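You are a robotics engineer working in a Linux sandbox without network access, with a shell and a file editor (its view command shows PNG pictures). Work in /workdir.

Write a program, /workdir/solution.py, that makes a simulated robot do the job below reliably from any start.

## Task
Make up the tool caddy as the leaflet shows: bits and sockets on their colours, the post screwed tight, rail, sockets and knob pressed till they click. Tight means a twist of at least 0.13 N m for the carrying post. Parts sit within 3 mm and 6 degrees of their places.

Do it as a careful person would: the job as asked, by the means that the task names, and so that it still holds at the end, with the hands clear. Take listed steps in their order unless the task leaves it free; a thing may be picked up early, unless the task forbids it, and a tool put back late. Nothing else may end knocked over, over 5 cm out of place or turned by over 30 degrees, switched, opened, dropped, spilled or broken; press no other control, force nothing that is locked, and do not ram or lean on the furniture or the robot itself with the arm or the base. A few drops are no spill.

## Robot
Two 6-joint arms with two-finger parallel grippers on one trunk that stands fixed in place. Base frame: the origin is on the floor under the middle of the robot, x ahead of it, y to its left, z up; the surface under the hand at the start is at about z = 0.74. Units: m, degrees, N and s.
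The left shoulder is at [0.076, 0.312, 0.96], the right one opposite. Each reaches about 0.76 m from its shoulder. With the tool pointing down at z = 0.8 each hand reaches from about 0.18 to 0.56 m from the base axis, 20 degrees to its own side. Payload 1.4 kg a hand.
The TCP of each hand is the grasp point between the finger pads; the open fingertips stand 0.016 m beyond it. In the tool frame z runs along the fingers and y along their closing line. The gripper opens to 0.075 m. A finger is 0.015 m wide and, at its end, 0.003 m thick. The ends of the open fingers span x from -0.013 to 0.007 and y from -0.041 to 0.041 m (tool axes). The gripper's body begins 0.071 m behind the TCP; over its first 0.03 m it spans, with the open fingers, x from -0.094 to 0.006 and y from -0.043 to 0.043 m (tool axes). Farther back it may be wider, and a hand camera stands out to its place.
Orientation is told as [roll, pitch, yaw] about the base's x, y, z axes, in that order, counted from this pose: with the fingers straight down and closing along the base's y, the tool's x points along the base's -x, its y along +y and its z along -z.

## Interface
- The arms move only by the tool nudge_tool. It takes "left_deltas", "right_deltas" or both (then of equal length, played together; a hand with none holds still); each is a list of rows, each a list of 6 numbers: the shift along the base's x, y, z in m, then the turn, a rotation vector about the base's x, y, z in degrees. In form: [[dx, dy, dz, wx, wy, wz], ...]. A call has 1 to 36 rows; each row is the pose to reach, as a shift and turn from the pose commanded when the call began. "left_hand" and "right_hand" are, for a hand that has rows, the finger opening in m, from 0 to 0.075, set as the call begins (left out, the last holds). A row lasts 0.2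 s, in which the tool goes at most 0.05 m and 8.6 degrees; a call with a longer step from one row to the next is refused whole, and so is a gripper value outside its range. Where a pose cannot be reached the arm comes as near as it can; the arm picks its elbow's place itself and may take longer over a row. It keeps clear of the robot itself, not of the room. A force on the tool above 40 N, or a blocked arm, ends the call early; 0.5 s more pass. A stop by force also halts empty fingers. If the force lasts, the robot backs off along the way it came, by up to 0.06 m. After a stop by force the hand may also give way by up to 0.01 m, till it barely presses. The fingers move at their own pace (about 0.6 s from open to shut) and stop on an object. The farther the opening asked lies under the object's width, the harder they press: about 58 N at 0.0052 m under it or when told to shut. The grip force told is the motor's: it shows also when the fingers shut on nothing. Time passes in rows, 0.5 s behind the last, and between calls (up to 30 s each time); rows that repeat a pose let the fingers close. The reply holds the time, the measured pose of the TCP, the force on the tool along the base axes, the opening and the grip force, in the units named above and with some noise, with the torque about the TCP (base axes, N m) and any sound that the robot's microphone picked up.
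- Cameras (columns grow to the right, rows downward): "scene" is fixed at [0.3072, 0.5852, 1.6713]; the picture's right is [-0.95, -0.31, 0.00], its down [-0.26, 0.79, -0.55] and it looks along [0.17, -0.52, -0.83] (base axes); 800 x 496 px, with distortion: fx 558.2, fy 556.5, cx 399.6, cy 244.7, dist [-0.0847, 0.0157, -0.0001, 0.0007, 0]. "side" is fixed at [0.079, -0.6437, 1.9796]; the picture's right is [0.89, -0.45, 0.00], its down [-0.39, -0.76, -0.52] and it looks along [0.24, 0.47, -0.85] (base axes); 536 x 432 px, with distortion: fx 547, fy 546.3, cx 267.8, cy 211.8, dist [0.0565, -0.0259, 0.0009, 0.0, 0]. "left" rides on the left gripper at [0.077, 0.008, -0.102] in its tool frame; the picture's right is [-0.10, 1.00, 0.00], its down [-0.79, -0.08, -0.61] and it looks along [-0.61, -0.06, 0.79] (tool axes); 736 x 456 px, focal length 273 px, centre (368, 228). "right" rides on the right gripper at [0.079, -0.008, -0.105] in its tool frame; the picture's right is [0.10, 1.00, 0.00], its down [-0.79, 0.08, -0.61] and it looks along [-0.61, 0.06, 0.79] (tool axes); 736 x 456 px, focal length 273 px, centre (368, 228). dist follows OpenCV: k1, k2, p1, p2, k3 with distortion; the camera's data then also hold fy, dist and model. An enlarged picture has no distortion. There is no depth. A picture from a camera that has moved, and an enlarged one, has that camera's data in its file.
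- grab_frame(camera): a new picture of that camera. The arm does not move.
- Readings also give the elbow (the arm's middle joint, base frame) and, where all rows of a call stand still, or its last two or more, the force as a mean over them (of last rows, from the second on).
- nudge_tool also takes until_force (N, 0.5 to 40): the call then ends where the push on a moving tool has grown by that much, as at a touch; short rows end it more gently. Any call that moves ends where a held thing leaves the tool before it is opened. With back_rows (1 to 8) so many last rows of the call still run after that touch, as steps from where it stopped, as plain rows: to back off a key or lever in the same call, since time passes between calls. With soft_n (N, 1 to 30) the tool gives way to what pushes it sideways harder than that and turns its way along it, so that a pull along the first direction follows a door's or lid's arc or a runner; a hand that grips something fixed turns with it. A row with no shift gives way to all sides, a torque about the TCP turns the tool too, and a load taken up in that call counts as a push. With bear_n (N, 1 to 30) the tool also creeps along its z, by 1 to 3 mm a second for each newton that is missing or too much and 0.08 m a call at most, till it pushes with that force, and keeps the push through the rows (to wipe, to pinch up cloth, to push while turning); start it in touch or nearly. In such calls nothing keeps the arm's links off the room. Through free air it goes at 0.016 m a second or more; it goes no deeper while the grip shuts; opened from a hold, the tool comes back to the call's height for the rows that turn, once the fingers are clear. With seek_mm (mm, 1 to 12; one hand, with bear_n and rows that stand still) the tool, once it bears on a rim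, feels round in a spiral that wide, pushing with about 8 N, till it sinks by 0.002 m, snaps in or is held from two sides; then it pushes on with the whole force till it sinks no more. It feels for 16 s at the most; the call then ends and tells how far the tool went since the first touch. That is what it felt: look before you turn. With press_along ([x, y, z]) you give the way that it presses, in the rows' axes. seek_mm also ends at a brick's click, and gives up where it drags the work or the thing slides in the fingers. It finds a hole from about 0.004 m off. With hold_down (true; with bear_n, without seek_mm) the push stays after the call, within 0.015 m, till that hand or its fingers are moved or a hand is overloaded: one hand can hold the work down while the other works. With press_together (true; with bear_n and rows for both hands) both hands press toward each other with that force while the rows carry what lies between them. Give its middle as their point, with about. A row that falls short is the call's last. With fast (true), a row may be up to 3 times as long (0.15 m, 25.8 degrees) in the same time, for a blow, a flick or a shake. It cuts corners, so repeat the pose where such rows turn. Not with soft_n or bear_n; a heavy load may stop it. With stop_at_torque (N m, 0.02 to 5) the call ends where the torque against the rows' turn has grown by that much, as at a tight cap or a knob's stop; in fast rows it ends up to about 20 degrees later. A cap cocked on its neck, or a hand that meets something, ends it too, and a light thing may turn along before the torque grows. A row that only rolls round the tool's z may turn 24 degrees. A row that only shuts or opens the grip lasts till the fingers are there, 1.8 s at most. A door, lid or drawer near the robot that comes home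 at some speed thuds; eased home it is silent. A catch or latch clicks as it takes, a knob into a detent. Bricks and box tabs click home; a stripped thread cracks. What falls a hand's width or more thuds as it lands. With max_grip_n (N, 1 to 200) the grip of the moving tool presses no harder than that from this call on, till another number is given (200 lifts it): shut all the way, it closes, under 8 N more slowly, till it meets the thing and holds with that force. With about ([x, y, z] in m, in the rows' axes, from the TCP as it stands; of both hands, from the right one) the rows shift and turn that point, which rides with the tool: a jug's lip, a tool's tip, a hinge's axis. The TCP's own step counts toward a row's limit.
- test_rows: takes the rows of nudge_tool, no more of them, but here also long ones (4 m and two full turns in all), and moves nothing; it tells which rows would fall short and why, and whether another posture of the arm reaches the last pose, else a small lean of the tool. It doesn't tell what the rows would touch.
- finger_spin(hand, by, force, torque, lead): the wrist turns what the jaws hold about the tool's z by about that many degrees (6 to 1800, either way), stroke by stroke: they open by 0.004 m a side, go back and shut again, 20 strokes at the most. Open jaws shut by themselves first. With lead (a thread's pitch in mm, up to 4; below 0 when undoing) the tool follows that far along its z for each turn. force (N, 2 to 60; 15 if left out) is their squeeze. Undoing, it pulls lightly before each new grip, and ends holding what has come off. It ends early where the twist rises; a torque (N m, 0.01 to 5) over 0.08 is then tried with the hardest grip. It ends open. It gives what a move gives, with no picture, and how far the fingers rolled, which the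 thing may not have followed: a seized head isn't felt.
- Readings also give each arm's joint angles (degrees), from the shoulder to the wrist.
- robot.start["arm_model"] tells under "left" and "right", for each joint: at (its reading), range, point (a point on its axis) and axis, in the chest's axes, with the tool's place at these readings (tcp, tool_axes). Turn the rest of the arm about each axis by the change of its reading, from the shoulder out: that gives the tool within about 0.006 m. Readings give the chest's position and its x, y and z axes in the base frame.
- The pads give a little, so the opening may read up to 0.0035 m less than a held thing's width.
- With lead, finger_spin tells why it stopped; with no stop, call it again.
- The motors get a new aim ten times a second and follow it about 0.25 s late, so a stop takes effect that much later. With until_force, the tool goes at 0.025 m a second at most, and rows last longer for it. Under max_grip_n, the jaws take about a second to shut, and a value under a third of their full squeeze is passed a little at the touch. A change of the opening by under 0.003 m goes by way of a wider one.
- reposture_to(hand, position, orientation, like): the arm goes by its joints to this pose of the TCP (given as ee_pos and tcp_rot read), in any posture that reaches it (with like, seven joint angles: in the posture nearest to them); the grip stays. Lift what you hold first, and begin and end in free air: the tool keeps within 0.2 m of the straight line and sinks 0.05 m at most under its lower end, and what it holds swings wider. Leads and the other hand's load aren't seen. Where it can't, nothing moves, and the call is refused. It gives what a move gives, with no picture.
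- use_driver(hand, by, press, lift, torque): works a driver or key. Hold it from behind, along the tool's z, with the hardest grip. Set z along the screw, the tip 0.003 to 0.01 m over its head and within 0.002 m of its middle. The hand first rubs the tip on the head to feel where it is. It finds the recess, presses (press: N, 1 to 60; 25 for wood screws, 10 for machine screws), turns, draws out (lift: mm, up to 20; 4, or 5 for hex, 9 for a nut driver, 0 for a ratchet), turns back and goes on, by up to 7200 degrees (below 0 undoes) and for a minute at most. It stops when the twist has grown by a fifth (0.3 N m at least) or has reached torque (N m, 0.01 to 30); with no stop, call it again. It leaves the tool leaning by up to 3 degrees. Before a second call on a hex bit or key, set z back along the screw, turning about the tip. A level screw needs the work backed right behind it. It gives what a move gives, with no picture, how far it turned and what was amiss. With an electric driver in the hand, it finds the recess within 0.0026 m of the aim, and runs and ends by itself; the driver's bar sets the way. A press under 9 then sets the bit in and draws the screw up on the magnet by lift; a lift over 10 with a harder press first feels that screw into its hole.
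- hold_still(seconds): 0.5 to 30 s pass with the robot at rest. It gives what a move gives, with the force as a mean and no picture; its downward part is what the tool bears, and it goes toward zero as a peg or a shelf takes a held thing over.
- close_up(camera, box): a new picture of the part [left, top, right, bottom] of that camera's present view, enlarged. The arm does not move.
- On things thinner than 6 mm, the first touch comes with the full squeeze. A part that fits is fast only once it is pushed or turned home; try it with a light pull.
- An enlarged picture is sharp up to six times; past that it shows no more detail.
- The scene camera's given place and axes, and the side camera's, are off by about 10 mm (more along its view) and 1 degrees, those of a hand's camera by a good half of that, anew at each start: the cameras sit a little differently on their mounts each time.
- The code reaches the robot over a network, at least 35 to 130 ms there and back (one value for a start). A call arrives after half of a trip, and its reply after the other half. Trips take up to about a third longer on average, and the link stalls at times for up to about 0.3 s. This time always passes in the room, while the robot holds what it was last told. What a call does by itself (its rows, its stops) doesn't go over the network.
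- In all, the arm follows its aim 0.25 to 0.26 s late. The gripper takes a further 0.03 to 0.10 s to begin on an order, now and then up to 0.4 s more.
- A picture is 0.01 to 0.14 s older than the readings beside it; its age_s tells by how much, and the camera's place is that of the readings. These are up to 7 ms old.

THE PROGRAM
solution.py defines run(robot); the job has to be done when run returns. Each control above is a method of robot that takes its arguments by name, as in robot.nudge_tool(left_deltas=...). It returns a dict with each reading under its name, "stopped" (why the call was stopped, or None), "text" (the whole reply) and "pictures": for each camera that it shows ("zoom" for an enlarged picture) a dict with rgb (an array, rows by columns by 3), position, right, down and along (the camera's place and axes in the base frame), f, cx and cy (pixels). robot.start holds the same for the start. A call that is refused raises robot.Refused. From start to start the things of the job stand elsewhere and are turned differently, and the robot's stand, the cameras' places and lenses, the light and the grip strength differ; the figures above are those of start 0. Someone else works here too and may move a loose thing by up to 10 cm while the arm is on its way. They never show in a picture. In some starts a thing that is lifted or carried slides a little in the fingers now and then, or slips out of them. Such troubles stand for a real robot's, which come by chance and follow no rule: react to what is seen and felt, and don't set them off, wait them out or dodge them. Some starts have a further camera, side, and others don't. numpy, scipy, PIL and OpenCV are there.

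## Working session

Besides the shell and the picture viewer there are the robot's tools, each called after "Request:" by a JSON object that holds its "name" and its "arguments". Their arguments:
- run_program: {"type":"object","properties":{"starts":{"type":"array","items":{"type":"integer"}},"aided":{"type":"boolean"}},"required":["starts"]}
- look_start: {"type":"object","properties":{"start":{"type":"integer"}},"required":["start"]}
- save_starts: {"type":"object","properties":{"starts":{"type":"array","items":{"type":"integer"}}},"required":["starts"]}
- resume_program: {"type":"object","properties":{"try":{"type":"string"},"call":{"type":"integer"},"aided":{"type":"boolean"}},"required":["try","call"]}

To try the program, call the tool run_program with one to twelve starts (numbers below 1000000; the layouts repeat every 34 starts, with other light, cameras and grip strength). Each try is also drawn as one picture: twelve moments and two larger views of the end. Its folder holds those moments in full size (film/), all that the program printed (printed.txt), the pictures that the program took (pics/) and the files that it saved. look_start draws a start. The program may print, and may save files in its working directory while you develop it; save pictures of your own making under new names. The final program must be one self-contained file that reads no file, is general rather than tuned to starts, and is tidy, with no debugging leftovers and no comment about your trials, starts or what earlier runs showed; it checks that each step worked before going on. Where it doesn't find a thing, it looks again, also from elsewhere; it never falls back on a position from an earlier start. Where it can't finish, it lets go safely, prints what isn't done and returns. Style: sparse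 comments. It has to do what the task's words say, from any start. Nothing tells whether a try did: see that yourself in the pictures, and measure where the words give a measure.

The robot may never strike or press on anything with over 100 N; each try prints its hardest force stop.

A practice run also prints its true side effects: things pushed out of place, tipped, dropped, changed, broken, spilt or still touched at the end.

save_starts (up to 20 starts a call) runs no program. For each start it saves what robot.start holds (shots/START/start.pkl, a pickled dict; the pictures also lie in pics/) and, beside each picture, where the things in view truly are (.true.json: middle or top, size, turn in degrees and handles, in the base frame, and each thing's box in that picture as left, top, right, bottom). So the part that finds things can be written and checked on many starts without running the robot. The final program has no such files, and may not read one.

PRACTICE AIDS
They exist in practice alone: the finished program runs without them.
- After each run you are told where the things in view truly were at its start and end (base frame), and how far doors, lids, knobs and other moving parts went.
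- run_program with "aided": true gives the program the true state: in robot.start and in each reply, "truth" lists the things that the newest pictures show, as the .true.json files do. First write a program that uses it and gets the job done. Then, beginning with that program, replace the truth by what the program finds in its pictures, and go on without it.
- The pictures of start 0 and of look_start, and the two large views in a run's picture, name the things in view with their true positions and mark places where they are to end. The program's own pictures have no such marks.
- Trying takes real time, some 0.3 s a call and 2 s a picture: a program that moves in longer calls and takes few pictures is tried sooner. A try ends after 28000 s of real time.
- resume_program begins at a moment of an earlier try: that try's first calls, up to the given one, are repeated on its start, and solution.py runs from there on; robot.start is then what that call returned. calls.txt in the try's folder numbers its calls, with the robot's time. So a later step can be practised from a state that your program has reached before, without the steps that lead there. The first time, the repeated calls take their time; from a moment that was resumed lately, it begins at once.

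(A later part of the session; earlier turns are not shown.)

```bash
cd /workdir && cat src/world.py
```

```text
import copy
import cv2
import numpy as np
from scipy.optimize import linear_sum_assignment
from kin import *
from vision import *
from calib import *
from debug import *

AREA = np.array([[0.1, -0.8], [1.0, 0.8]])
HOLES = np.array([(x, y, 0) for x in (-54, -18, 18, 54) for y in (-22.5, 22.5)]) * MM
POST_FLANK = [(z, 9) for z in (24, 32, 40, 48, 56)] + [(z, 11.3) for z in (66, 75, 84)]


class Thing:
    """Turns tells how many ways round it looks the same about its z; 0 for a turned body."""

    def __init__(self, name, solids, keys=(), turns=1, grips=()):
        self.name, self.shape, self.keys, self.turns = name, Shape(solids), [NAMES.index(k) for k in keys], turns
        self.brim = BRIMS.get(name, self.shape.hi[2] / MM) - 3
        self.pose, self.grips, self.held, self.fitted = None, grips, False, False

    def at(self, pose):
        twin = copy.copy(self)
        twin.pose = pose
        return twin

    @property
    def middle(self):
        return put(self.pose, self.shape.middle)

    @property
    def upright(self):
        return self.pose[2, 2] > 0.94

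    def rests(self, fallen):
        """The ways it can lie on a level floor."""
        tilts = [0] + ([np.pi / 2, np.pi] if fallen else []) + ([-np.pi / 2] if fallen and self.turns else [])
        tilts += [np.radians(55), np.radians(125)] if fallen and self.name == 'knob' else []
        for tilt in tilts:
            R = rot(0, tilt)
            yaws = np.arange(0, 360 / max(self.turns, 1), 3 if self.turns else 12) if self.turns or 0 < tilt < 3 else [0]
            yield frame(rot(2, np.radians(yaws)) @ R, (0, 0, -(self.shape.ends @ R[2]).min()))


class Part(Thing):
    """Its seat is given on the base. It stands depth mm over the seat when it misses, and rest mm when it is in.
    Bias allows for the give of the fingers, along the hand's heading."""

    def __init__(self, name, solids, keys, turns, grips, seat, depth, snaps=False, carrier=None, rest=0, bias=0):
        super().__init__(name, solids, keys, turns, grips)
        self.seat, self.depth, self.rest = frame(None, np.add(seat, (0, 0, DECK)) * MM), depth, rest
        self.snaps, self.carrier, self.bias = snaps, carrier, bias
        self.fast = self.handled = False
        self.last, self.origin, self.searches, self.refuted = None, None, 0, []

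    def lose(self, pose):
        self.pose, self.last, self.searches, self.fitted, self.held = None, pose, 0, False, False


def in_range(points):
    x, y = points[..., 0], points[..., 1]
    return (x > 0.19) & (abs(y) < 0.72) & (np.hypot(x - 0.06, abs(y) - 0.3) < 0.8)


def cells(step):
    return np.stack(np.meshgrid(*(np.arange(a, b, step) for a, b in AREA.T), indexing='ij'), -1)


def mosaic(views, z, step):
    """The table as seen from straight above."""
    xy = cells(step)
    points, total, weight = np.dstack([xy, np.full(xy.shape[:2], z)]), 0, 1e-9
    for view in views:
        uv = view.project(points)
        w = (view.sees(uv) * ((view.eye[2] - z) / ((points - view.eye) ** 2).sum(-1)) ** 4)[..., None]
        total, weight = total + w * view.sample(uv), weight + w
    return total / weight


def oblong(tone, step, half, band, yaws, sides=4, zone=1):
    """Where the tone best steps down across all the sides of an oblong: merit, x, y, yaw."""
    n = int((np.hypot(*half) + 1.5 * band) / step)
    u = np.stack(np.meshgrid(*[np.arange(-n, n + 1) * step] * 2, indexing='ij'), -1)
    best = (-1,)
    for yaw in np.radians(yaws):
        local, merit = u @ rot(2, yaw)[:2, :2], zone
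        for axis, sign in ((0, -1), (1, -1), (1, 1), (0, 1))[:sides]:
            out = sign * local[..., axis] - half[axis]
            kernel = -np.sign(out) * (abs(out) < band) * (abs(local[..., 1 - axis]) < half[1 - axis])
            contrast = cv2.filter2D(tone.astype(np.float32), -1, (2 * kernel / abs(kernel).sum()).astype(np.float32))
            merit = merit * np.tanh(np.maximum(contrast, 0.01)) ** (1 / sides)
        at = np.unravel_index(merit.argmax(), merit.shape)
        best = max(best, (merit.max(), *(AREA[0] + step * np.array(at)), yaw))
    return best


def agreed(points, colour, views, most):
    """Those of the points, some way apart, at which most views show the paint."""
    hits, seen = np.zeros((2, len(points)))
    for view in views if len(points) else ():
        uv = view.project(points)[None]
        hits += view.sees(uv)[0] * likeness(view.sample(uv), colour)[0]
        seen += view.sees(uv)[0]
    kept = []
    for point in points[np.argsort(-hits / (seen + 1.5))]:
        if len(kept) < most and all(np.linalg.norm(point - other) > 0.008 for other in kept):
            kept.append(point)
    return kept


class World:
    def __init__(self):
        self.base = Thing('base', base_solids(), ('yellow', 'green'), grips=BASE_GRIPS)
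        self.block, self.leaflet = Thing('block', block_solids(), turns=2), Thing('leaflet', leaflet_solids())
        self.trays = [Thing('tray', tray_solids()) for _ in range(2)]
        spots = ('yellow', 'orange', 'green')
        self.level = Part('level', level_solids(), ('amber', 'lime'), 2, across((0, -12, 12, -24, 24, -31, 31), 0, (20, 25, 31), 16), (LEVEL_X, POST_Y, 0), 7)
        self.driver = Part('driver', driver_solids(), ('mint',), 1, DRIVER_GRIPS, (0, DRIVER_Y, 0), 12)
        self.post = Part('post', post_solids(), (), 0, around([80], 22.6), (0, POST_Y, 0), 11, rest=4.5)
        self.knob = Part('knob', knob_solids(), ('brick',), 0, around((23, 31), 38), (0, POST_Y, 90), 10, True, self.post)
        self.rail = Part('rail', rail_solids(), spots, 1, RAIL_GRIPS, (0, RAIL_Y, 0), 8, True)
        self.holder = Part('holder', holder_solids(), spots, 1, across((0, -20, 20, -40, 40), 0, (20, 25, 31), 24), (0, HOLDER_Y, 0), 7)
        self.sockets = [Part(c + ' socket', socket_solids(c), (c,), 0, around((21, 27, 32), 2 * SOCKET_R[c]), (x, RAIL_Y, 10), 9, True, self.rail, bias=-0.7)
                        for c, x in SOCKET_X.items()]
        self.bits = [Part(c + ' bit', bit_solids(c), (c,), 0, around([36], 9.3), (x, HOLDER_Y, 4), 16, False, self.holder)
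                     for c, x in BIT_X.items()]
        self.parts = [self.level, self.driver, self.post, self.knob, self.rail, *self.sockets, self.holder, *self.bits]
        self.things = [self.base, self.block, self.leaflet, *self.trays, *self.parts]
        self.table = None

    def known(self, *without):
        return [t for t in self.things if t.pose is not None and not t.held and t not in without]

    def bodies(self, *without):
        return [(t.shape, t.pose) for t in self.known(self.leaflet, *without)]

    def move_base(self, pose):
        for part in self.parts:
            if part.fitted:
                part.pose = pose @ inv(self.base.pose) @ part.pose
        self.base.pose = pose

    def floor(self, points):
        """The height of what a loose thing would lie on there."""
        z = np.full(len(points), TABLE)
        for thing, top in ((self.trays[0], 4), (self.trays[1], 4), (self.block, 17), (self.base, DECK)):
            if thing.pose is not None:
                z[(abs(put(inv(thing.pose), points)[:, :2]) < thing.shape.hi[:2]).all(1)] = TABLE + top * MM
        return z

    def best_views(self, thing, pose, views, most=4):
        ranked, others = [], self.bodies(thing)
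        points = put(pose, thing.shape.middle + 0.4 * (thing.shape.corners() - thing.shape.middle))
        for view in views:
            uv = view.project(points)
            seen, reach = view.sees(uv), np.linalg.norm(points - view.eye, axis=1)
            if seen.any():
                seen &= view.cast(others, view.rays(uv))[0] > reach
                ranked.append((seen.mean() ** 2 * view.f ** 0.5 / reach.mean(), view))
        return [view for merit, view in sorted(ranked, key=lambda r: -r[0])[:most] if merit > 0]

    def examine(self, thing, pose, views, doubt=4.0, tilt=1.0, lean=0.0):
        """Fit a thing near a pose; gives how sure the fit is, and the pose."""
        views = self.best_views(thing, pose, views)
        standing = pose[2, 2] > 0.94
        spread = [doubt, doubt, 1.5 * tilt] if standing else [doubt] * 3
        spread += [tilt, tilt, 0.8 * doubt] if thing.turns else [0.3 * tilt + lean] * 2 + [0] if standing else [2 * doubt] * 2 + [0]
        found = fit(views, thing.shape, pose, spread, self.bodies(thing), count=140 if thing.turns else 70)
        paint = 0.7 if thing is self.post else colour_score(views, thing.shape, found.pose[None])[0] if views else 0
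        return found.support ** 2 * paint ** 0.5, found.pose

    def fit_base(self, view, about=None):
        """The base in one view. Its edges and dots fit in wrong places too, so a weak fit is tried against rivals."""
        base = self.base

        def attempt(pose, doubt):
            others = [(t.shape, pose @ inv(base.pose) @ t.pose if t.fitted else t.pose) for t in self.known(base, self.leaflet)]
            return fit([view], base.shape, pose, [doubt, doubt, 1.2, 0.3, 0.3, doubt / 3], others, about, 200)

        def worth(found):
            moved = np.linalg.norm((found.pose - base.pose)[:2, 3]) > 0.012
            return found.support - 5 / (found.count + 1) + 0.5 * colour_score([view], base.shape, found.pose[None])[0] - 0.06 * moved

        found = attempt(base.pose, 3)
        if found.support < 0.85:
            log('   base first %.2f' % found.support)  #dbg
            merit, guess = guess_base(view, base, [0])
            rivals = [base.pose @ flat(x * MM, y * MM, 0, 0) for x in (-22, -11, -4, 4, 11, 22) for y in (-10, -3, 3, 10)] + [guess] * int(merit > 0.3)
            found = max([found] + [attempt(pose, 4) for pose in rivals], key=worth)
        return found

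    def fit_held(self, view, part, hold):
        """A part in the fingers, where it may have slid down or swung round."""
        pad, others = frame(None, (0, 0, 0.008)), self.bodies()

        def attempt(shift, drop, swing, spread):
            pose = raised(view.tool @ pad @ frame(rot(1, np.radians(swing)), (shift * MM, 0, 0)) @ inv(hold @ pad), -drop * MM)
            return fit([view], part.shape, pose, np.multiply(spread, [1] * 5 + [bool(part.turns)]), others, (hold @ pad)[:3, 3])

        def worth(found):
            moved = small(inv(view.tool @ pad) @ found.pose @ hold @ pad)
            strain = 7 * np.linalg.norm(moved[:3]) + (0.08 if part.turns else 0.3) * np.linalg.norm(moved[3:])
            return found.support - 10 / (found.count + 1) + 0.3 * colour_score([view], part.shape, found.pose[None])[0] - strain

        found = attempt(0, 0, 0, [1.5, 0.6, 1.2, 0.4, 1.5, 0.5])
        if found.support < 0.82:
            log('   held first %.2f' % found.support)  #dbg
            swings = (0, -10, 10, -22, 22, -36, 36, -52, 52) if part.turns else (0, -8, 8, -20, 20)
            starts = [(0, drop, swing) for drop in (0, 7, 14, 21) for swing in swings] + [(x, z, 0) for x in (-3, 0, 3) for z in (-3, 0, 3)]
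            found = max([found] + [attempt(*start, [2, 0.6, 2, 0.4, 3, 0.5]) for start in starts], key=worth)
        return found

    def guesses(self, thing, views, fallen):
        """Poses that would put one of the thing's paints on a patch of that paint."""
        points, _, colours = thing.shape.patches()
        poses = [np.zeros((0, 4, 4))]
        for rest in thing.rests(fallen):
            for key in thing.keys:
                own = points[colours == key]
                anchors = [(x * MM, 0, 0.02) for x in (-92, -78, -60, -3)] if thing is self.driver else [own.mean(0)]
                spots = put(rest, np.array(anchors)).swapaxes(0, 1)
                height = spots[0, 0, 2]
                found = [np.zeros((0, 3))]
                for view in views:
                    uv = view.spots(key)
                    found.append(view.ground(uv, self.floor(view.ground(uv, TABLE + 0.01 + height)) + height))
                found = np.concatenate(found)
                found = found[in_range(found)]
                for shape, pose in self.bodies(thing, self.base, *self.trays):
                    found = found[shape.distance(put(inv(pose), found)) > 0.002]
                found = agreed(found, key, views, 8 if len(rest) > 1 else 60)
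                poses += [frame(None, place - spot) @ rest for place in found for spot in spots]
        return np.concatenate(poses)

    def post_guesses(self, fallen):
        poses, last = [], self.post.last
        for rest in list(self.post.rests(fallen and last is not None))[:2]:
            xy = cells(0.003 if len(rest) == 1 else 0.006).reshape(-1, 2)
            xy = xy[in_range(xy)]
            if len(rest) > 1:
                xy = xy[np.linalg.norm(xy - last[:2, 3], axis=1) < 0.18]
            places = np.c_[xy, self.floor(np.c_[xy, xy[:, 0] * 0 + TABLE])]
            poses.append((frame(None, places)[:, None] @ rest).reshape(-1, 4, 4))
        return np.concatenate(poses)

    def find(self, thing, views, fallen=False):
        """Look for a thing all over the table; gives how sure the best find is, and its pose."""
        if thing is self.post:
            poses = self.post_guesses(fallen)
            merit = edge_score(views, POST_FLANK, poses)
        else:
            poses = self.guesses(thing, views, fallen)
            merit = colour_score(views, thing.shape, poses) if len(poses) else np.zeros(0)
        marks = put(poses, np.array([thing.shape.middle, thing.shape.middle + [0, 0, 0.02]] + [[0.02, 0, 0]] * (thing.turns > 0)))
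        top, tries = merit.max(initial=0), []
        while len(tries) < 5 + 3 * fallen + 3 * (thing is self.driver) and merit.max(initial=0) > max(0.5 * top, 0.05):
            k = merit.argmax()
            tries.append((poses[k], (merit[k] / top) ** 0.3))
            merit[np.linalg.norm(marks - marks[k], axis=-1).max(1) < 0.012] = 0
        if thing.handled:
            seat = self.base.pose @ thing.seat
            tries += [(pose, 1) for pose in (thing.origin, seat, raised(seat, thing.depth * MM / 2), raised(seat, thing.depth * MM))]
        best = (0, None)
        for pose, weight in tries:
            sure, pose = self.examine(thing, pose, views)
            sure *= weight * 0.7 ** sum(np.linalg.norm((pose - other)[:3, 3]) < 0.012 for other in thing.refuted[1:])
            sure *= 1 if pose[2, 2] > 0.94 else 0.8
            if thing.last is not None:
                sure *= np.interp(np.linalg.norm((pose - thing.last)[:2, 3]), (0.13, 0.3), (1, 0.5))
            if sure > best[0] and not self.overlaps(thing, pose):
                best = sure, pose
        return best

    def overlaps(self, thing, pose):
        points = put(pose, thing.shape.patches()[0])
        return any((shape.distance(put(inv(at), points)) < -0.0025).mean() > 0.1 for shape, at in self.bodies(thing, *self.mates(thing)))

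    def mates(self, part):
        """The things that a part may stand in."""
        return [part.carrier] * part.handled + [self.block] * (part in self.bits)

    def map_table(self, views):
        """The bare wood, the trays, the bit block and the leaflet."""
        step = 0.004
        picture = mosaic(views, TABLE + 0.008, step)
        warmth = 5 * (picture[..., 0] - picture[..., 2]) / (picture.sum(-1) + 1)
        places = np.dstack([cells(step), np.full(warmth.shape, TABLE)]).reshape(-1, 3)
        self.table = warmth > 0.3
        for thing in (*self.trays, self.block):
            thing.pose = None

        def cold():
            taken = (self.floor(places).reshape(warmth.shape) > TABLE) | (picture.sum(-1) < 5)
            return -np.where(taken, np.median(warmth[self.table]), warmth)

        def within(middle, half):
            return (abs(cells(step) - middle) < half).all(-1)

        for tray in self.trays:
            merit, x, y, yaw = oblong(cold(), step, (0.128, 0.118), 0.014, range(-16, 17, 4), 4, within((0.55, 0), (0.22, 0.5)))
            log('tray %.2f' % merit)  #dbg
            if merit > 0.15:
                tray.pose = fit(views, tray.shape, flat(x, y, TABLE, yaw), [4, 4, 0, 0, 0, 1.5], count=60).pose
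        merit, x, y, yaw = oblong(cold(), step, (0.03, 0.22), 0.035, range(-20, 21, 4), 3, within((0.8, 0), (0.22, 0.36)))
        log('leaflet %.2f' % merit)  #dbg
        self.leaflet.pose = flat(x, y, TABLE, yaw) @ frame(None, (-0.03, 0, 0)) if merit > 0.12 else None
        in_tray = abs(self.floor(places) - TABLE - 0.004).reshape(warmth.shape) < MM
        merit, x, y, yaw = oblong(warmth * in_tray, step, (0.07, 0.037), 0.01, range(0, 180, 6))
        log('block %.2f' % merit)  #dbg
        if merit > 0.2:
            self.block.pose = self.examine(self.block, flat(x, y, TABLE + 0.004, yaw), views, tilt=0.1)[1]

    def find_bits(self, bits, views):
        """Tell which bit stands in which hole of the block."""
        poses = flat(*self.block.pose[:2, 3], TABLE + 0.004, yaw_of(self.block.pose)) @ frame(None, HOLES)
        views = self.best_views(self.block, self.block.pose, views, 6)
        merit = np.array([colour_score(views, bit.shape, poses) for bit in bits])
        log('bits', merit.max(1).round(2), np.sort(merit, 1)[:, -2].round(2))  #dbg
        for i, k in zip(*linear_sum_assignment(-np.log(merit + 0.05))):
            if merit[i, k] > 0.1 and all(np.linalg.norm((poses[k] - other)[:3, 3]) > 0.008 for other in bits[i].refuted[1:]):
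                bits[i].pose = poses[k]

    def take_stock(self, views):
        """Find all that is loose; a thing that these views miss is left where it was last seen."""
        loose = [part for part in (self.holder, self.rail, self.driver, self.level, self.knob, *self.sockets, self.post, *self.bits)
                 if not part.fitted and not part.held]
        before = [part.pose for part in loose]
        for part in loose:
            part.pose = None
        self.map_table(views)
        bits = [bit for bit in self.bits if not bit.handled]
        if bits and self.block.pose is not None:
            self.find_bits(bits, views)
        for part, was in zip(loose, before):
            if part.pose is None:
                sure, pose = self.find(part, views, part.handled or part.searches > 0)
                part.pose = pose if sure > 0.2 else was
                log('found', part.name, '%.2f' % sure, '' if pose is None else pose[:3, 2:].T.round(3).ravel())  #dbg
            part.searches += part.pose is None
            part.fitted = part.handled and self.at_seat(part, part.pose)
        if self.leaflet.pose is not None:
            points = np.concatenate([put(inv(self.leaflet.pose) @ thing.pose, thing.shape.corners()) for thing in self.known(self.leaflet)])
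            overlap = points[abs(points[:, 1]) < 0.24, 0].max(initial=-1) + 0.02
            self.leaflet.pose = self.leaflet.pose @ frame(None, (np.clip(overlap, 0, 0.08), 0, 0))

    def at_seat(self, part, pose):
        if pose is None:
            return False
        off = inv(self.base.pose @ part.seat) @ pose
        turned = abs(wrap(yaw_of(off) * part.turns)) / max(part.turns, 1)
        slack = 1.5 * (part in self.bits)
        return np.hypot(*off[:2, 3]) / MM < 4 + slack and -7 < off[2, 3] / MM < 3 + slack + part.rest and off[2, 2] > np.cos(0.1) and turned < 0.1
```

```bash
cd /workdir && sed -n 316,338p src/job.py && cat src/arm.py && cat src/kin.py
```

```text
        part.pose = pose
        if np.linalg.norm(small(inv(was) @ pose) * (1, 1, 1, 0, 0, 0.06 * bool(part.turns))) > 0.009:
            raise Trouble('it has shifted')

    def take(self, thing, step):
        """Look at a thing from close by and shut the fingers on it."""
        arm, was = step.arm, thing.pose
        log('take', thing.name, arm.hand, '%.1f' % step.merit, 'final' if step.final else 'staging', 'tilt %.0f' % np.degrees(np.arccos(min(1, -step.grasp[2, 2]))), was[:3, 3].round(3))  #dbg
        self.travel(arm, raised(step.grasp, 0.05), step.opening)
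        view = self.look(arm, put(was, thing.shape.corners()), 40)
        keep('take', name=thing.name, hand=arm.hand, pose=was)  #dbg
        if thing is self.world.base or thing.fitted:
            self.sight_caddy(view, put(inv(self.world.base.pose), step.grasp[:3, 3]) * (1, 1, 0))
        else:
            self.sight_part(thing, view)
        turned = yaw_of(thing.pose @ inv(was)) if thing.turns or not thing.upright else 0
        grasp = flat(*thing.pose[:3, 3], turned) @ frame(None, -was[:3, 3]) @ step.grasp
        arm.settle(raised(grasp, 0.025), 0.5, 0.0015, 3)
        arm.settle(raised(grasp, 0.012), 0.3, 0.001, 3)
        if arm.settle(grasp, 0.25, 0.001) < 0.0045:
            arm.grip(0)
            log('   grip %.1f of %.1f' % (arm.opening * 1e3, step.width * 1e3), sh(inv(grasp) @ arm.pose))  #dbg
            if -0.004 < arm.opening - step.width < 0.0018:
import numpy as np
from kin import *
from debug import *

STIFFNESS = np.array([75, 75, 75, 13, 13, 13])
# The corners of the hand's camera and body that come nearest to the robot's stand.
BULK = np.array([(x, side * y, z) for x, y, z in ((102, 24, -95), (102, 24, -128), (6, 44, -68), (-94, 44, -68), (0, 44, -250), (-85, 44, -250))
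                 for side in (-1, 1)]) / 1000
# An arm's errors: joint offsets, twist of the camera's mount, joint sag under load, twist of the trunk.
SAG = np.r_[np.zeros(12), np.radians([0, 0.04, 0.01, 0.5, 1.2, 0]), np.zeros(6)]


def load_torques(hand, q):
    """Roughly what gravity asks of each joint."""
    (shoulder, elbow, knuckle, wrist), axes, tool = links(hand, q)
    masses = [(1.4, (shoulder + elbow) / 2), (1.0, (elbow + knuckle) / 2), (0.45, knuckle), (0.4, wrist),
              (0.7, wrist + 0.06 * tool[..., :3, 2])]
    torques = np.zeros(np.shape(q))
    for joint, at, axis, first in ((1, shoulder, axes[0][..., 1], 0), (2, elbow, axes[0][..., 1], 1),
                                   (3, knuckle, axes[0][..., 1], 2), (4, wrist, axes[3][..., 0], 4)):
        lever = sum(m * (place - at) for m, place in masses[first:])
        torques[..., joint] = 9.81 * (lever[..., 0] * axis[..., 1] - lever[..., 1] * axis[..., 0])
    return torques


def camera_pose(picture):
    axes = np.array([picture['right'], picture['down'], picture['along']]).T
    return frame(Rot.from_matrix(axes).as_matrix(), picture['position'])


class Trouble(Exception):
    """A step did not go as planned."""


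class Arm:
    """One arm, moved in true coordinates through a model of its errors."""

    def __init__(self, robot, hand):
        self.robot, self.hand = robot, hand
        self.errors, self.clicks, self.grasp = SAG.copy(), 0, None
        self.bound_for, self.shunned = None, []
        self.note(robot.start)
        self.order = self.q
        picture = robot.start['pictures'][hand]
        self.mount = inv(forward(hand, self.q)) @ camera_pose(picture)
        self.lens = picture['f'], np.array([picture['cx'], picture['cy']])

    def true(self, q, errors=None):
        e = self.errors if errors is None else errors
        return twist(e[18:]) @ forward(self.hand, q + e[:6] + e[12:18] * load_torques(self.hand, q))

    def camera(self, q, errors=None):
        e = self.errors if errors is None else errors
        return self.true(q, e) @ self.mount @ twist(e[6:12])

    def joints(self, pose):
        e = self.errors
        bent = solve(self.hand, inv(twist(e[18:])) @ pose)[0] - e[:6]
        q = bent - e[12:18] * load_torques(self.hand, bent)
        return bent - e[12:18] * load_torques(self.hand, q)

    def room(self, poses):
        """How far the joints stay from their limits at these poses, and the hand from the robot's stand."""
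        poses = inv(twist(self.errors[18:])) @ poses
        q, room = solve(self.hand, poses)
        q = q - self.errors[:6]
        x, y, z = np.moveaxis(put(poses, BULK), -1, 0)
        gap = np.minimum(np.hypot(np.maximum(x - 0.16, 0), np.maximum(z - 0.85, 0)),
                         np.hypot(np.hypot(x - 0.06, y - ARM_Y[self.hand]), np.maximum(z - 1, 0)) - 0.07)
        return np.min([room, q[..., 2] - BEND - STRETCH, np.minimum(q - Q_LO, Q_HI - q).min(-1), 10 * (gap.min(-1) - 0.018)], 0)

    def motor(self, poses):
        """The frames of the wrist's motor, which does not roll with the hand."""
        return poses @ frame(DOWN @ rot(2, -self.joints(poses)[..., 5]), -TOOL)

    @property
    def pose(self):
        return self.true(self.q)

    def note(self, reply):
        self.q, self.reply = read_joints(reply, self.hand), reply
        self.opening, self.torque = reply[self.hand + '_opening'], reply[self.hand + '_wrist_torque'][2]
        self.clicks += any(line.startswith('heard') and ('snap' in line or 'click' in line) for line in reply['text'].split('\n'))

    def play(self, path, opening=None, may_stop=False, **options):
        """Send rows that take the command through these joint angles; tells why they stopped, if they did."""
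        start, poses = forward(self.hand, self.order), forward(self.hand, path)
        rows = np.c_[poses[:, :3, 3] - start[:3, 3], np.degrees(turn_of(poses[:, :3, :3] @ start[:3, :3].T))]
        if opening is not None:
            options[self.hand + '_hand'] = float(np.clip(opening, 0, 0.075))
        try:
            self.note(self.robot.nudge_tool(**{self.hand + '_deltas': rows.round(7).tolist()}, **options))
        except self.robot.Refused as refusal:
            raise Trouble(str(refusal))
        self.order, stopped = path[-1], self.reply['stopped']
        if stopped or 'out of reach' in self.reply['text']:
            log('stop', (stopped or 'out of reach')[:90])  #dbg
            self.relax()
        if self.grasp and (self.opening < self.grasp.opening - 0.005 or 'left the tool' in (stopped or '')):
            self.grasp.lost(self.pose)
            self.grasp = None
            raise Trouble('it slipped out of the fingers')
        if stopped and not may_stop:
            raise Trouble(stopped)
        return stopped

    def relax(self):
        """Set the command to where the arm is; after a stop it is otherwise unknown."""
        self.order, reply = self.q, self.reply
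        try:
            self.note(self.robot.reposture_to(hand=self.hand, position=list(reply[self.hand + '_ee_pos']),
                                              orientation=list(reply[self.hand + '_tcp_rot']), like=list(reply[self.hand + '_joint angles'])))
        except self.robot.Refused as refusal:
            print(refusal)
        log('relax', sh(inv(self.true(self.order)) @ self.pose), self.reply['stopped'])  #dbg

    def follow(self, corners, speed=1.0, opening=None, rest=0, **options):
        """Take the command through these joint angles, easing in and out."""
        corners = np.vstack([self.order, corners])
        dense = np.concatenate([np.linspace(a, b, 12, endpoint=False) for a, b in zip(corners, corners[1:])] + [corners[-1:]])
        poses = forward(self.hand, dense)
        shift = np.linalg.norm(np.diff(poses[:, :3, 3], axis=0), axis=1)
        swing = np.linalg.norm(turn_of(poses[1:, :3, :3] @ np.swapaxes(poses[:-1, :3, :3], 1, 2)), axis=1)
        cost = np.r_[0, np.cumsum(np.maximum(shift / 0.04, swing / np.radians(7)) / speed + 1e-9)]
        n = int(np.ceil(cost[-1] + 1)) if cost[-1] > 0.3 else 1
        steps = np.minimum(np.minimum(np.arange(n) + 0.6, np.arange(n)[::-1] + 0.4), 1)
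        at = np.cumsum(steps) / steps.sum() * cost[-1]
        path = np.array([np.interp(at, cost, column) for column in dense.T]).T
        path = np.vstack([path] + [path[-1]] * max(rest, speed > 1))
        for part in np.array_split(path, int(max(np.ceil(len(path) / 36), np.ceil(swing.sum() / 2.7)))):
            stopped = self.play(part, opening, **options, **({'fast': True} if speed > 1 else {}))
            if stopped:
                return stopped

    def line(self, goal, speed=1.0, opening=None, **options):
        return self.follow(self.joints(between(self.true(self.order), goal, 6)), speed, opening, **options)

    def rise(self, height, speed=0.6):
        self.line(raised(self.true(self.order), height), speed)

    def grip(self, opening):
        self.play(self.order[None], opening, may_stop=True)

    def miss(self, goal):
        return np.r_[goal[:3, 3] - self.pose[:3, 3], turn_of(goal[:3, :3] @ self.pose[:3, :3].T)]

    def settle(self, goal, speed=0.3, near=0.0006, tries=7):
        """Move the command on till, in spite of friction, the readings agree with a pose; gives how far off it stays."""
        for k in range(tries):
            miss, order = self.miss(goal) * (0.8 if k else 1), self.true(self.order)
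            if np.linalg.norm(miss * (1, 1, 0.6, 0.04, 0.04, 0.06)) < near * (0.6 + k / 5):
                break
            if k and np.linalg.norm(order[:3, 3] + miss[:3] - goal[:3, 3]) > 0.017:
                break
            self.line(frame(turn(miss[3:]) @ order[:3, :3], order[:3, 3] + miss[:3]), speed)
            if 'leant' in self.reply['text']:
                raise Trouble('the arm touches something')
        log('   settle', k, (self.miss(goal)[:3] * 1e3).round(1), 'lead', ((self.true(self.order) - self.pose)[:3, 3] * 1e3).round(1))  #dbg
        return np.linalg.norm(self.miss(goal)[:3])

    def push(self, poses, forces, lead, speed=0.15, **options):
        """Go through poses with the command ahead by lead, and wind up the soft joints to push with each force."""
        return self.follow(self.joints(poses) + lead + forces @ jacobian(self.hand, self.q)[:3] / STIFFNESS, speed, **options)
import numpy as np
from scipy.spatial.transform import Rotation as Rot

DOWN = np.diag([-1.0, 1.0, -1.0])
ARM_Y = {'left': 0.3, 'right': -0.3}
UPPER, FORE, BEND = 0.264, np.hypot(0.245, 0.06), np.arctan2(0.06, 0.245)
WRIST, TOOL = 0.074, np.array([0.044, 0.0, 0.1663])
STRETCH = 0.2
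Q_LO = np.radians([-140, -88, 2, -86, -86, -118])
Q_HI = np.radians([140, 118, 175, 86, 86, 118])


def rot(axis, a):
    a = np.asarray(a, float)
    R = np.zeros(a.shape + (3, 3))
    i, j = (axis + 1) % 3, (axis + 2) % 3
    R[..., axis, axis] = 1
    R[..., i, i] = R[..., j, j] = np.cos(a)
    R[..., j, i] = np.sin(a)
    R[..., i, j] = -np.sin(a)
    return R


def frame(R=None, p=(0, 0, 0)):
    R = np.eye(3) if R is None else np.asarray(R)
    p = np.asarray(p, float)
    T = np.zeros(np.broadcast_shapes(R.shape[:-2], p.shape[:-1]) + (4, 4))
    T[..., :3, :3], T[..., :3, 3], T[..., 3, 3] = R, p, 1
    return T


def flat(x, y, z, yaw):
    return frame(rot(2, yaw), (x, y, z))


def inv(T):
    Rt = np.swapaxes(T[..., :3, :3], -1, -2)
    return frame(Rt, -(Rt @ T[..., :3, 3:])[..., 0])


def put(T, pts):
    return np.asarray(pts, float) @ np.swapaxes(T[..., :3, :3], -1, -2) + (T[..., None, :3, 3] if T.ndim > 2 else T[:3, 3])


def turn(v):
    return Rot.from_rotvec(v).as_matrix()


def turn_of(R):
    return Rot.from_matrix(R).as_rotvec()


def twist(v):
    return frame(turn(v[3:6]), v[:3])


def small(T):
    return np.concatenate([T[..., :3, 3], turn_of(T[..., :3, :3])], -1)


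def yaw_of(T):
    return np.arctan2(T[1, 0], T[0, 0])


def wrap(a):
    return (a + np.pi) % (2 * np.pi) - np.pi


def raised(T, dz):
    return frame(None, (0, 0, dz)) @ T


def between(a, b, n):
    t = np.arange(1, n + 1)[:, None] / n
    return frame(turn(t * turn_of(b[:3, :3] @ a[:3, :3].T)) @ a[:3, :3], a[:3, 3] + t * (b[:3, 3] - a[:3, 3]))


def links(hand, q):
    q = np.asarray(q, float)
    R1 = rot(2, q[..., 0])
    R2 = R1 @ rot(1, q[..., 1])
    R3 = R2 @ rot(1, q[..., 2] - np.pi / 2)
    R4 = R3 @ rot(1, q[..., 3] - np.pi / 2)
    R5 = R4 @ rot(0, q[..., 4])
    R6 = R5 @ rot(2, q[..., 5]) @ DOWN
    shoulder = np.array([0.06, ARM_Y[hand], 0.96]) + 0.02 * R1[..., 0]
    elbow = shoulder + UPPER * R2[..., 2]
    knuckle = elbow + R3 @ np.array([0.245, 0, 0.06])
    wrist = knuckle - WRIST * R4[..., 2]
    return (shoulder, elbow, knuckle, wrist), (R1, R2, R3, R4, R5), frame(R6, wrist + R6 @ TOOL)


def forward(hand, q):
    return links(hand, q)[2]


def solve(hand, T):
    """Joint angles for tool poses, and how far (rad) each stays from the nearest limit."""
    R = T[..., :3, :3]
    w = T[..., :3, 3] - R @ TOOL - np.array([0.06, ARM_Y[hand], 0.96])
    a1 = np.arctan2(w[..., 1], w[..., 0])
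    M = rot(2, -a1) @ R @ DOWN
    pitch = np.arctan2(M[..., 0, 2], M[..., 2, 2])
    a5 = -np.arcsin(np.clip(M[..., 1, 2], -1, 1))
    a6 = np.arctan2(M[..., 1, 0], M[..., 1, 1])
    r = np.hypot(w[..., 0], w[..., 1]) - 0.02 + WRIST * np.sin(pitch)
    z = w[..., 2] + WRIST * np.cos(pitch)
    c = (r * r + z * z - UPPER ** 2 - FORE ** 2) / (2 * UPPER * FORE)
    e = np.arccos(np.clip(c, -1, np.cos(STRETCH)))
    a2 = np.arctan2(r, z) - np.arctan2(FORE * np.sin(e), UPPER + FORE * np.cos(e))
    a3 = e + BEND
    q = np.stack([a1, a2, a3, pitch + np.pi - a2 - a3, a5, a6], -1)
    room = np.minimum(q - Q_LO, Q_HI - q).min(-1)
    return np.clip(q, Q_LO, Q_HI), np.minimum(room, np.where(e > STRETCH + 1e-6, e - STRETCH, 3 * (np.cos(STRETCH) - c)))


def jacobian(hand, q):
    T, moved = forward(hand, q), forward(hand, q + 1e-6 * np.eye(6))
    return np.c_[moved[:, :3, 3] - T[:3, 3], turn_of(moved[:, :3, :3] @ T[:3, :3].T)].T / 1e-6


def read_pose(reply, hand):
    return frame(Rot.from_euler('xyz', reply[hand + '_tcp_rot'], degrees=True).as_matrix() @ DOWN, reply[hand + '_ee_pos'])


def read_joints(reply, hand):
    j = np.radians(reply[hand + '_joint angles'])
    s = 1 if hand == 'right' else -1
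    q = np.array([s * j[0], j[1], j[3], j[4], s * (np.pi / 2 - j[5]), -s * j[6]])
    J = jacobian(hand, q)[:3]
    return q + J.T @ np.linalg.solve(J @ J.T + 0.02 * np.eye(3), reply[hand + '_ee_pos'] - forward(hand, q)[:3, 3])


def aim(yaw, lean=0.0, roll=0.0):
    """Tool axes for a heading, leant about the closing line and rolled about the tool's x."""
    return rot(2, yaw) @ rot(0, roll) @ rot(1, -np.asarray(lean)) @ DOWN
```

```bash
cd /workdir && cat src/parts.py src/calib.py src/debug.py && cat ed.py
```

```text
import numpy as np
from shapes import *

DECK = 16.0
SOCKET_R = dict(zip(COLOURS, (8.5, 9.0, 9.6, 10.9, 12.0, 13.0)))
SOCKET_X = dict(zip(COLOURS, np.arange(-2.5, 3) * 36.4))
BIT_X = dict(zip(COLOURS, np.arange(-3.5, 4) * 22.0))
RAIL_Y, HOLDER_Y, POST_Y, DRIVER_Y, LEVEL_X = -14.0, -62.0, 28.0, 70.0, -72.0
PIN_X = (-72.8, 36.4)


def pocket(x, y, half_x, half_y, gap):
    walls = []
    for s in (-1, 1):
        walls.append(box(*sorted((x + s * half_x, x + s * (half_x + 2.5))), y - half_y, y + half_y, DECK, DECK + 7, 'teal', 0))
        for t in (-1, 1):
            walls.append(box(*sorted((x + s * gap, x + s * (half_x + 2.5))), *sorted((y + t * half_y, y + t * (half_y + 2.5))),
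                             DECK, DECK + 7, 'teal', 0))
    return walls


def base_solids():
    solids = [box(-125, 125, -98, 98, 0, DECK, 'teal', 0.3, 1.3)]
    solids += [disc(x, -87, DECK + 0.1, 5.5, colour) for colour, x in BIT_X.items()]
    solids += [box(-104, 104, y - 0.6, y + 0.6, DECK, DECK + 0.1, 'white') for y in (RAIL_Y - 13, RAIL_Y + 13)]
    solids += [box(x - 0.6, x + 0.6, RAIL_Y - 11, RAIL_Y + 11, DECK, DECK + 0.1, 'white') for x in (-106, 106)]
    solids += pocket(0, HOLDER_Y, 96, 13, 20) + pocket(LEVEL_X, POST_Y, 38.3, 8.8, 14)
    solids += [lathe([(DECK, r), (DECK + h, r)], 'steel', x, y, 0, 8) for x, y, r, h in
               ((0, POST_Y, 4, 12), (PIN_X[0], RAIL_Y, 3, 8), (PIN_X[1], RAIL_Y, 3, 8))]
    for s in (-1, 1):
        solids.append(box(*sorted((s * 104.5, s * 107.5)), DRIVER_Y - 12, DRIVER_Y + 12, DECK, DECK + 17, 'teal', 0))
        solids += [box(x - 5, x + 5, *sorted((DRIVER_Y + s * w, DRIVER_Y + s * (w + 2.5))), DECK, DECK + h, 'teal', 0)
                   for x, w, h in ((-83, 19, 12.5), (-13, 19, 12.5), (35, 6.7, 17))]
    return solids


def rail_solids():
    solids = [box(-105, 105, -12, 12, 0, 10, 'black', 0.7, 0.5)]
    solids += [lathe([(10, 4.4), (17.9, 4.4), (19, 3.3)], colour, x, sides=16) for colour, x in SOCKET_X.items()]
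    return solids


def holder_solids():
    solids = [box(-95, 95, -12, 12, 0, 20, 'grey', 0.5, 0.4)]
    for colour, x in BIT_X.items():
        solids += [disc(x, 0, 20.1, 7.75, colour), disc(x, 0, 20.2, 5, 'mixed', 0)]
    return solids


def level_solids():
    return [box(-37.5, 37.5, -8, 8, 0, 22, 'amber', 1, 0.9), box(-15, 15, -5.5, 5.5, 22, 22.1, 'mixed', 0),
            box(-13.5, 13.5, -4.3, 4.3, 22, 22.2, 'lime', 0.5), box(-15, 15, -8.1, 8.1, 6, 16, 'mixed', 0),
            box(-12, 12, -8.2, 8.2, 8, 14, 'lime', 0)]


def driver_solids():
    squash = 27 / 35
    return [lying([(-102.5, 4), (-100, 10), (-95, 14), (-88, 16)], 'mint', 13.5, squash),
            lying([(-88, 16), (-78, 17.2), (-60, 17.5), (-45, 17), (-30, 14.5)], 'mixed', 13.5, squash),
            lying([(-30, 14.5), (-20, 13.8), (-6, 14.6)], 'black', 13.5, squash),
            lying([(-6, 15), (0, 15)], 'mint', 13.5, squash),
            lying([(0, 3.2), (62, 3.2)], 'steel', 13.5), lying([(62, 5), (102.5, 5)], 'steel', 13.5)]


def post_solids():
    return [lathe([(0, 11), (13, 11), (18, 9)], 'steel', trust=0.6), lathe([(18, 9), (60, 9)], 'steel'),
            lathe([(60, 9), (62, 11.3), (89, 11.3), (90, 10.3)], 'steel'), lathe([(90, 4.5), (99, 4.5), (100, 3.5)], 'steel')]


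def knob_solids():
    return [lathe([(0, 12), (13, 12)], 'brick', trust=0.6),
            lathe([(13, 17.5), (14.5, 19), (23.3, 19), (25, 17.75), (28.3, 10)], 'brick', sides=32)]


def socket_solids(colour):
    r = SOCKET_R[colour]
    return [lathe([(0, r), (6, r)], 'steel', trust=0.4), lathe([(6, r + 0.1), (20, r + 0.1)], colour),
            lathe([(20, r), (27, r), (28, r - 0.8)], 'steel', trust=0.7)]


def bit_solids(colour):
    return [lathe([(0, 3.4), (18, 3.4)], 'steel', trust=0.5, sides=12),
            lathe([(18, 4), (19, 4.65), (35, 4.65), (36, 4)], colour, sides=16),
            lathe([(36, 3), (41, 3), (50, 1.5)], 'steel', trust=0, sides=8)]


def block_solids():
    return [box(-70.5, 70.5, -37.5, 37.5, 0, 13, 'wood', 1, 0.5)]


def tray_solids():
    solids = [box(-126, 126, -116, 116, 0, 4, 'tray', 0)]
    for s in (-1, 1):
        solids += [box(*sorted((s * 123, s * 128.5)), -114, 114, 0, 13, 'tray'), box(-124, 124, *sorted((s * 112.5, s * 118)), 0, 13, 'tray')]
    return solids


def finger_solids(side):
    sections = [(16, -5, 3), (0, -20, 5), (-14, -35, 7.5), (-50, -88, 22), (-71, -90, 22)]
    return [([(x, side * y, z) for z, back, thick in pair for x in (back, 5) for y in (0, thick)], 'dark', 0)
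            for pair in zip(sections, sections[1:])]


def palm_solids():
    return [box(-94, 6, -44, 44, -101, -68, 'dark', 0), box(-85, 0, -40, 40, -250, -101, 'dark', 0)]


def camera_solids():
    cube = [(86.3 + 0.79 * up - 0.61 * on, y, 0.61 * up + 0.79 * on - 113.5) for up in (-12, 12) for on in (-12, 12) for y in (-21, 21)]
    return [(cube, 'dark', 0), box(0, 80, -14, 14, -124, -104, 'dark', 0)]


def motor_solids():
    return [lying([(30, 34), (88, 34)], 'dark', 0)]


def across(xs, y, zs, width, heading=0):
    """Grips as (x, y, z, heading, width), from both ends."""
    return [(x, y, z, heading + flip, width) for x in xs for z in zs for flip in (0, 180)]


def around(zs, width):
    return [(0, 0, z, 0, width) for z in zs]


BRIMS = {'rail': 16.5, 'driver': 20, 'knob': 25}
DRIVER_GRIPS = across((-45, -58, -70), 0, (21, 26, 31), 34.7) + across([-22], 0, (21, 26, 31), 27.8)
RAIL_GRIPS = (across((0, -15, 15, -28, 28, -38, 38, -45, 45), 0, (18, 21), 24)
              + [grip for heading in (0, 45, 90, 135) for grip in across((-18.2, 18.2), 0, [28], 8.8, heading)])
BASE_GRIPS = (across((-60, -35, 35, 60), HOLDER_Y, [33.7], 31) + across((LEVEL_X - 25, LEVEL_X + 25), POST_Y, [33.7], 22.6)
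              + across([35], DRIVER_Y, [35], 18.4) + across([-13], DRIVER_Y, [35], 43) + across((-106, 106), DRIVER_Y, [35], 3, 90))


def leaflet_solids():
    return [([(x, y, z) for x in (k * 10, 250 - k * 10) for y in (-215, 215) for z in (k * 21.5, k * 21.5 + 32)], 'mixed', 0)
            for k in range(12)]
import numpy as np
from kin import *
from vision import *

DOUBT = np.r_[np.radians([1, 1, 1, 2.5, 2.5, 2.5]), 0.005, 0.005, 0.012, np.radians([0.5, 0.5, 0.5]),
              np.radians([0.01, 0.03, 0.03, 0.3, 0.6, 0.01]), 0.002, 0.002, 0.003, np.radians([0.2, 0.2, 0.2])]
DOTS = np.array([0, -0.087, DECK * MM])


def calibrate(arms, sightings, base):
    """Fit the arms' errors and the base's place to (view, fit of the base) pairs; gives the base's pose."""
    arms, pivot = list(arms), frame(None, DOTS)
    doubt, mean = np.r_[np.tile(DOUBT, len(arms)), 0.1, 0.1, 1], np.r_[np.tile(SAG, len(arms)), 0, 0, 0]
    x = np.r_[np.concatenate([arm.errors for arm in arms]), 0, 0, 0]
    for _ in range(8):
        weight, pull = np.diag(doubt ** -2.0), (mean - x) / doubt ** 2
        for i, arm in enumerate(arms):
            own = [(view, seen) for view, seen in sightings if view.arm is arm]
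            if not own:
                continue
            q, seen_at = np.array([view.q for view, _ in own]), np.array([seen.pose for _, seen in own]) @ pivot

            def miss(y):
                return small(inv(seen_at) @ inv(arm.camera(q, y[:24])) @ base @ flat(y[24], y[25], 0, y[26]) @ pivot)

            index = np.r_[24 * i + np.arange(24), len(x) - 3 + np.arange(3)]
            r = miss(x[index])
            J = np.stack([miss(x[index] + step) - r for step in np.eye(27) * 1e-6], -1) / 1e-6
            scatter = np.linalg.inv(np.array([seen.weight for _, seen in own]) / 6 + np.eye(6))
            trust = np.linalg.inv(scatter + J[..., :6] @ np.swapaxes(J[..., :6], 1, 2) * np.radians(0.06) ** 2)
            surprise = np.einsum('ni,nij,nj->n', r, trust, r)
            trust /= 1 + surprise[:, None, None] / max(12, np.median(surprise))
            weight[np.ix_(index, index)] += np.einsum('nia,nij,njb->ab', J, trust, J)
            pull[index] -= np.einsum('nia,nij,nj->a', J, trust, r)
        x += np.linalg.solve(weight, pull)
    for i, arm in enumerate(arms):
        arm.errors = x[24 * i:24 * i + 24]
    return base @ flat(x[-3], x[-2], 0, x[-1])


def guess_base(view, base, heights=(-0.02, -0.007, 0.007, 0.02)):
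    """The base's pose as this one view has it, and how well its colours agree."""
    turns = rot(2, np.radians(np.arange(0, 360, 3)))
    poses = [frame(turns, view.ground(uv, TABLE + DOTS[2] + dz)) @ frame(None, -DOTS - (BIT_X[NAMES[key]] * MM, 0, 0))
             for key in base.keys for uv in view.spots(key)[:4] for dz in heights]
    if not poses:
        return 0, None
    poses = np.concatenate(poses)
    merit = colour_score([view], base.shape, poses)
    return merit.max(), poses[merit.argmax()]


def sight_base(view, base, pose, spread):
    found = fit([view], base.shape, pose, spread, pivot=DOTS)
    found.pose = inv(view.pose) @ found.pose
    return [(view, found)] if found.support > 0.7 and found.count > 120 else []


def postures_showing(arm, points, farthest):
    """Postures high over the table from which the hand's camera shows the points well."""
    rng, n = np.random.default_rng(0), 30000
    poses = frame(aim(rng.uniform(-3.1, 3.1, n), rng.uniform(-0.4, 0.7, n), rng.uniform(-0.4, 0.4, n)),
                  np.c_[points.mean(0)[:2] + rng.uniform(-1, 1, (n, 2)) * (0.25, farthest - 0.13), rng.uniform(0.91, 0.97, n)])
    q, room = solve(arm.hand, poses)
    x, inward = poses[:, 0, 3], -poses[:, 1, 3] * np.sign(ARM_Y[arm.hand])
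    q = q[(room > 0.12) & (x > 0.22) & (x < 0.6) & (inward < 0.15) & (inward > -0.5)]
    cameras = arm.camera(q)
    marks = put(inv(cameras), points)
    u, v = np.moveaxis(marks[..., :2] / marks[..., 2:], -1, 0)
    reach = np.linalg.norm(marks, axis=2).mean(1)
    shown = ((marks[..., 2] > 0.05) & (v > -0.72) & (v < 0.3 * abs(u) - 0.2) & (abs(u) < 1.1)).all(1)
    return q[shown & (reach < farthest) & (cameras[:, 2, 3] - TABLE > np.clip(0.66 * reach, 0.21, 0.28))][:300]


def varied_postures(arm, points, count):
    """Postures that show the points from near by and from different sides."""
    q = postures_showing(arm, points, 0.38)
    sight = arm.camera(q)[:, :3, 3] - points.mean(0)
    reach, novelty, chosen = np.linalg.norm(sight, axis=1), np.full(len(q), 0.2), []
    for _ in range(min(count, len(q))):
        chosen.append((novelty / reach ** 2).argmax())
        novelty = np.minimum(novelty, np.linalg.norm(sight - sight[chosen[-1]], axis=1))
    return sorted(q[chosen], key=lambda q: q[5] - q[0])


def telling_postures(arm, base, count):
    """Postures that show the base well and together tell most about the arm's errors."""
    q = postures_showing(arm, put(base, np.array([(-80, -87, DECK), (80, -87, DECK), (-106, 0, DECK), (106, 0, DECK)]) * MM), 0.58)
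    if not len(q):
        return []
    seen = inv(arm.camera(q)) @ base
    noise = np.repeat([0.002, 0.007], 3) * np.linalg.norm(seen[:, :3, 3], axis=1)[:, None]
    changes = [arm.camera(q, arm.errors + step) for step in np.diag(DOUBT) * 1e-3]
    changes += [twist(step) @ arm.camera(q) for step in np.eye(6)[[0, 1, 5]] * 1e-3]
    J = np.stack([small(inv(base) @ moved @ seen) / noise * 1e3 for moved in changes], -1)
    gain, known, chosen = np.swapaxes(J, 1, 2) @ J, np.eye(27), []
    for _ in range(min(count, len(q))):
        chosen.append(np.linalg.slogdet(known + gain)[1].argmax())
        known = known + gain[chosen[-1]]
        gain[chosen[-1]] = 0
    return sorted(q[chosen], key=lambda q: q[5] - q[0])
import numpy as np, pickle, time
from kin import *
np.set_printoptions(precision=4, suppress=True, linewidth=170)
class LOG: file = None; robot = None; n0 = 0; job = None; looked = False
def log(*a):
    if LOG.file: print('%4d' % (LOG.robot.n + LOG.n0), *a, file=LOG.file, flush=True)
def sh(T): return (small(T) * np.repeat([1e3, 57.3], 3)).round(1)
def keep(tag, **kw):
    if LOG.file:
        with open('keep.pkl', 'ab') as f: pickle.dump((LOG.robot.n + LOG.n0, tag, kw), f)
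def checkpoint(J, tag=''):
    if not LOG.file: return
    n = J.robot.n + LOG.n0
    S = dict(n=n, table=J.world.table, things=[{k: v for k, v in t.__dict__.items() if k in ('pose', 'fitted', 'handled', 'refuted', 'last', 'fast', 'origin')} for t in J.world.things],
             out=J.arms.index(J.out) if J.out else None, arms=[{k: v for k, v in a.__dict__.items() if k not in ('robot', 'reply', 'grasp')} for a in J.arms])
    pickle.dump(S, open(f'ck_{n}.pkl', 'wb')); log('==', tag, 't=%.0f' % max(a.reply['clock'] for a in J.arms), 'cpu=%.0f' % time.process_time(), 'MB=%d' % (__import__('resource').getrusage(0).ru_maxrss / 1000))
class Rec:
    def __init__(s, robot):
        s._r = robot; s.start = robot.start; s.Refused = robot.Refused; s.n = 0; s._f = open('log.pkl', 'wb'); s._put('start', {}, robot.start)
        LOG.file = open('dbg.txt', 'w'); LOG.robot = s; s.truth = robot.start.get('truth')
    def _put(s, name, kw, r):
        d = {k: v for k, v in r.items() if k != 'pictures'}
        d['pictures'] = {c: {k: v for k, v in p.items() if k != 'rgb'} for c, p in r.get('pictures', {}).items()}
        pickle.dump((s.n, name, kw, d), s._f); s._f.flush()
    def __getattr__(s, name):
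        def call(**kw):
            if LOG.looked and LOG.job: keep('state', poses=[t.pose for t in LOG.job.world.things], errors=[a.errors for a in LOG.job.arms], grasps=[a.grasp and (a.grasp.thing.name, a.grasp.hold) for a in LOG.job.arms])
            LOG.looked = name == 'close_up'
            r = getattr(s._r, name)(**kw); s.n += 1; s._put(name, kw, r); return r
        return call
def sub(path, pairs):
    path='/workdir/src/'+path; s=open(path).read()
    for a,b in pairs:
        assert s.count(a)==1,(path,s.count(a),a[:60])
        s=s.replace(a,b)
    open(path,'w').write(s)
def block(path,start,end,new):
    path='/workdir/src/'+path; s=open(path).read(); i=s.index(start); j=s.index(end,i) if end else len(s)
    open(path,'w').write(s[:i]+new+s[j:])
```

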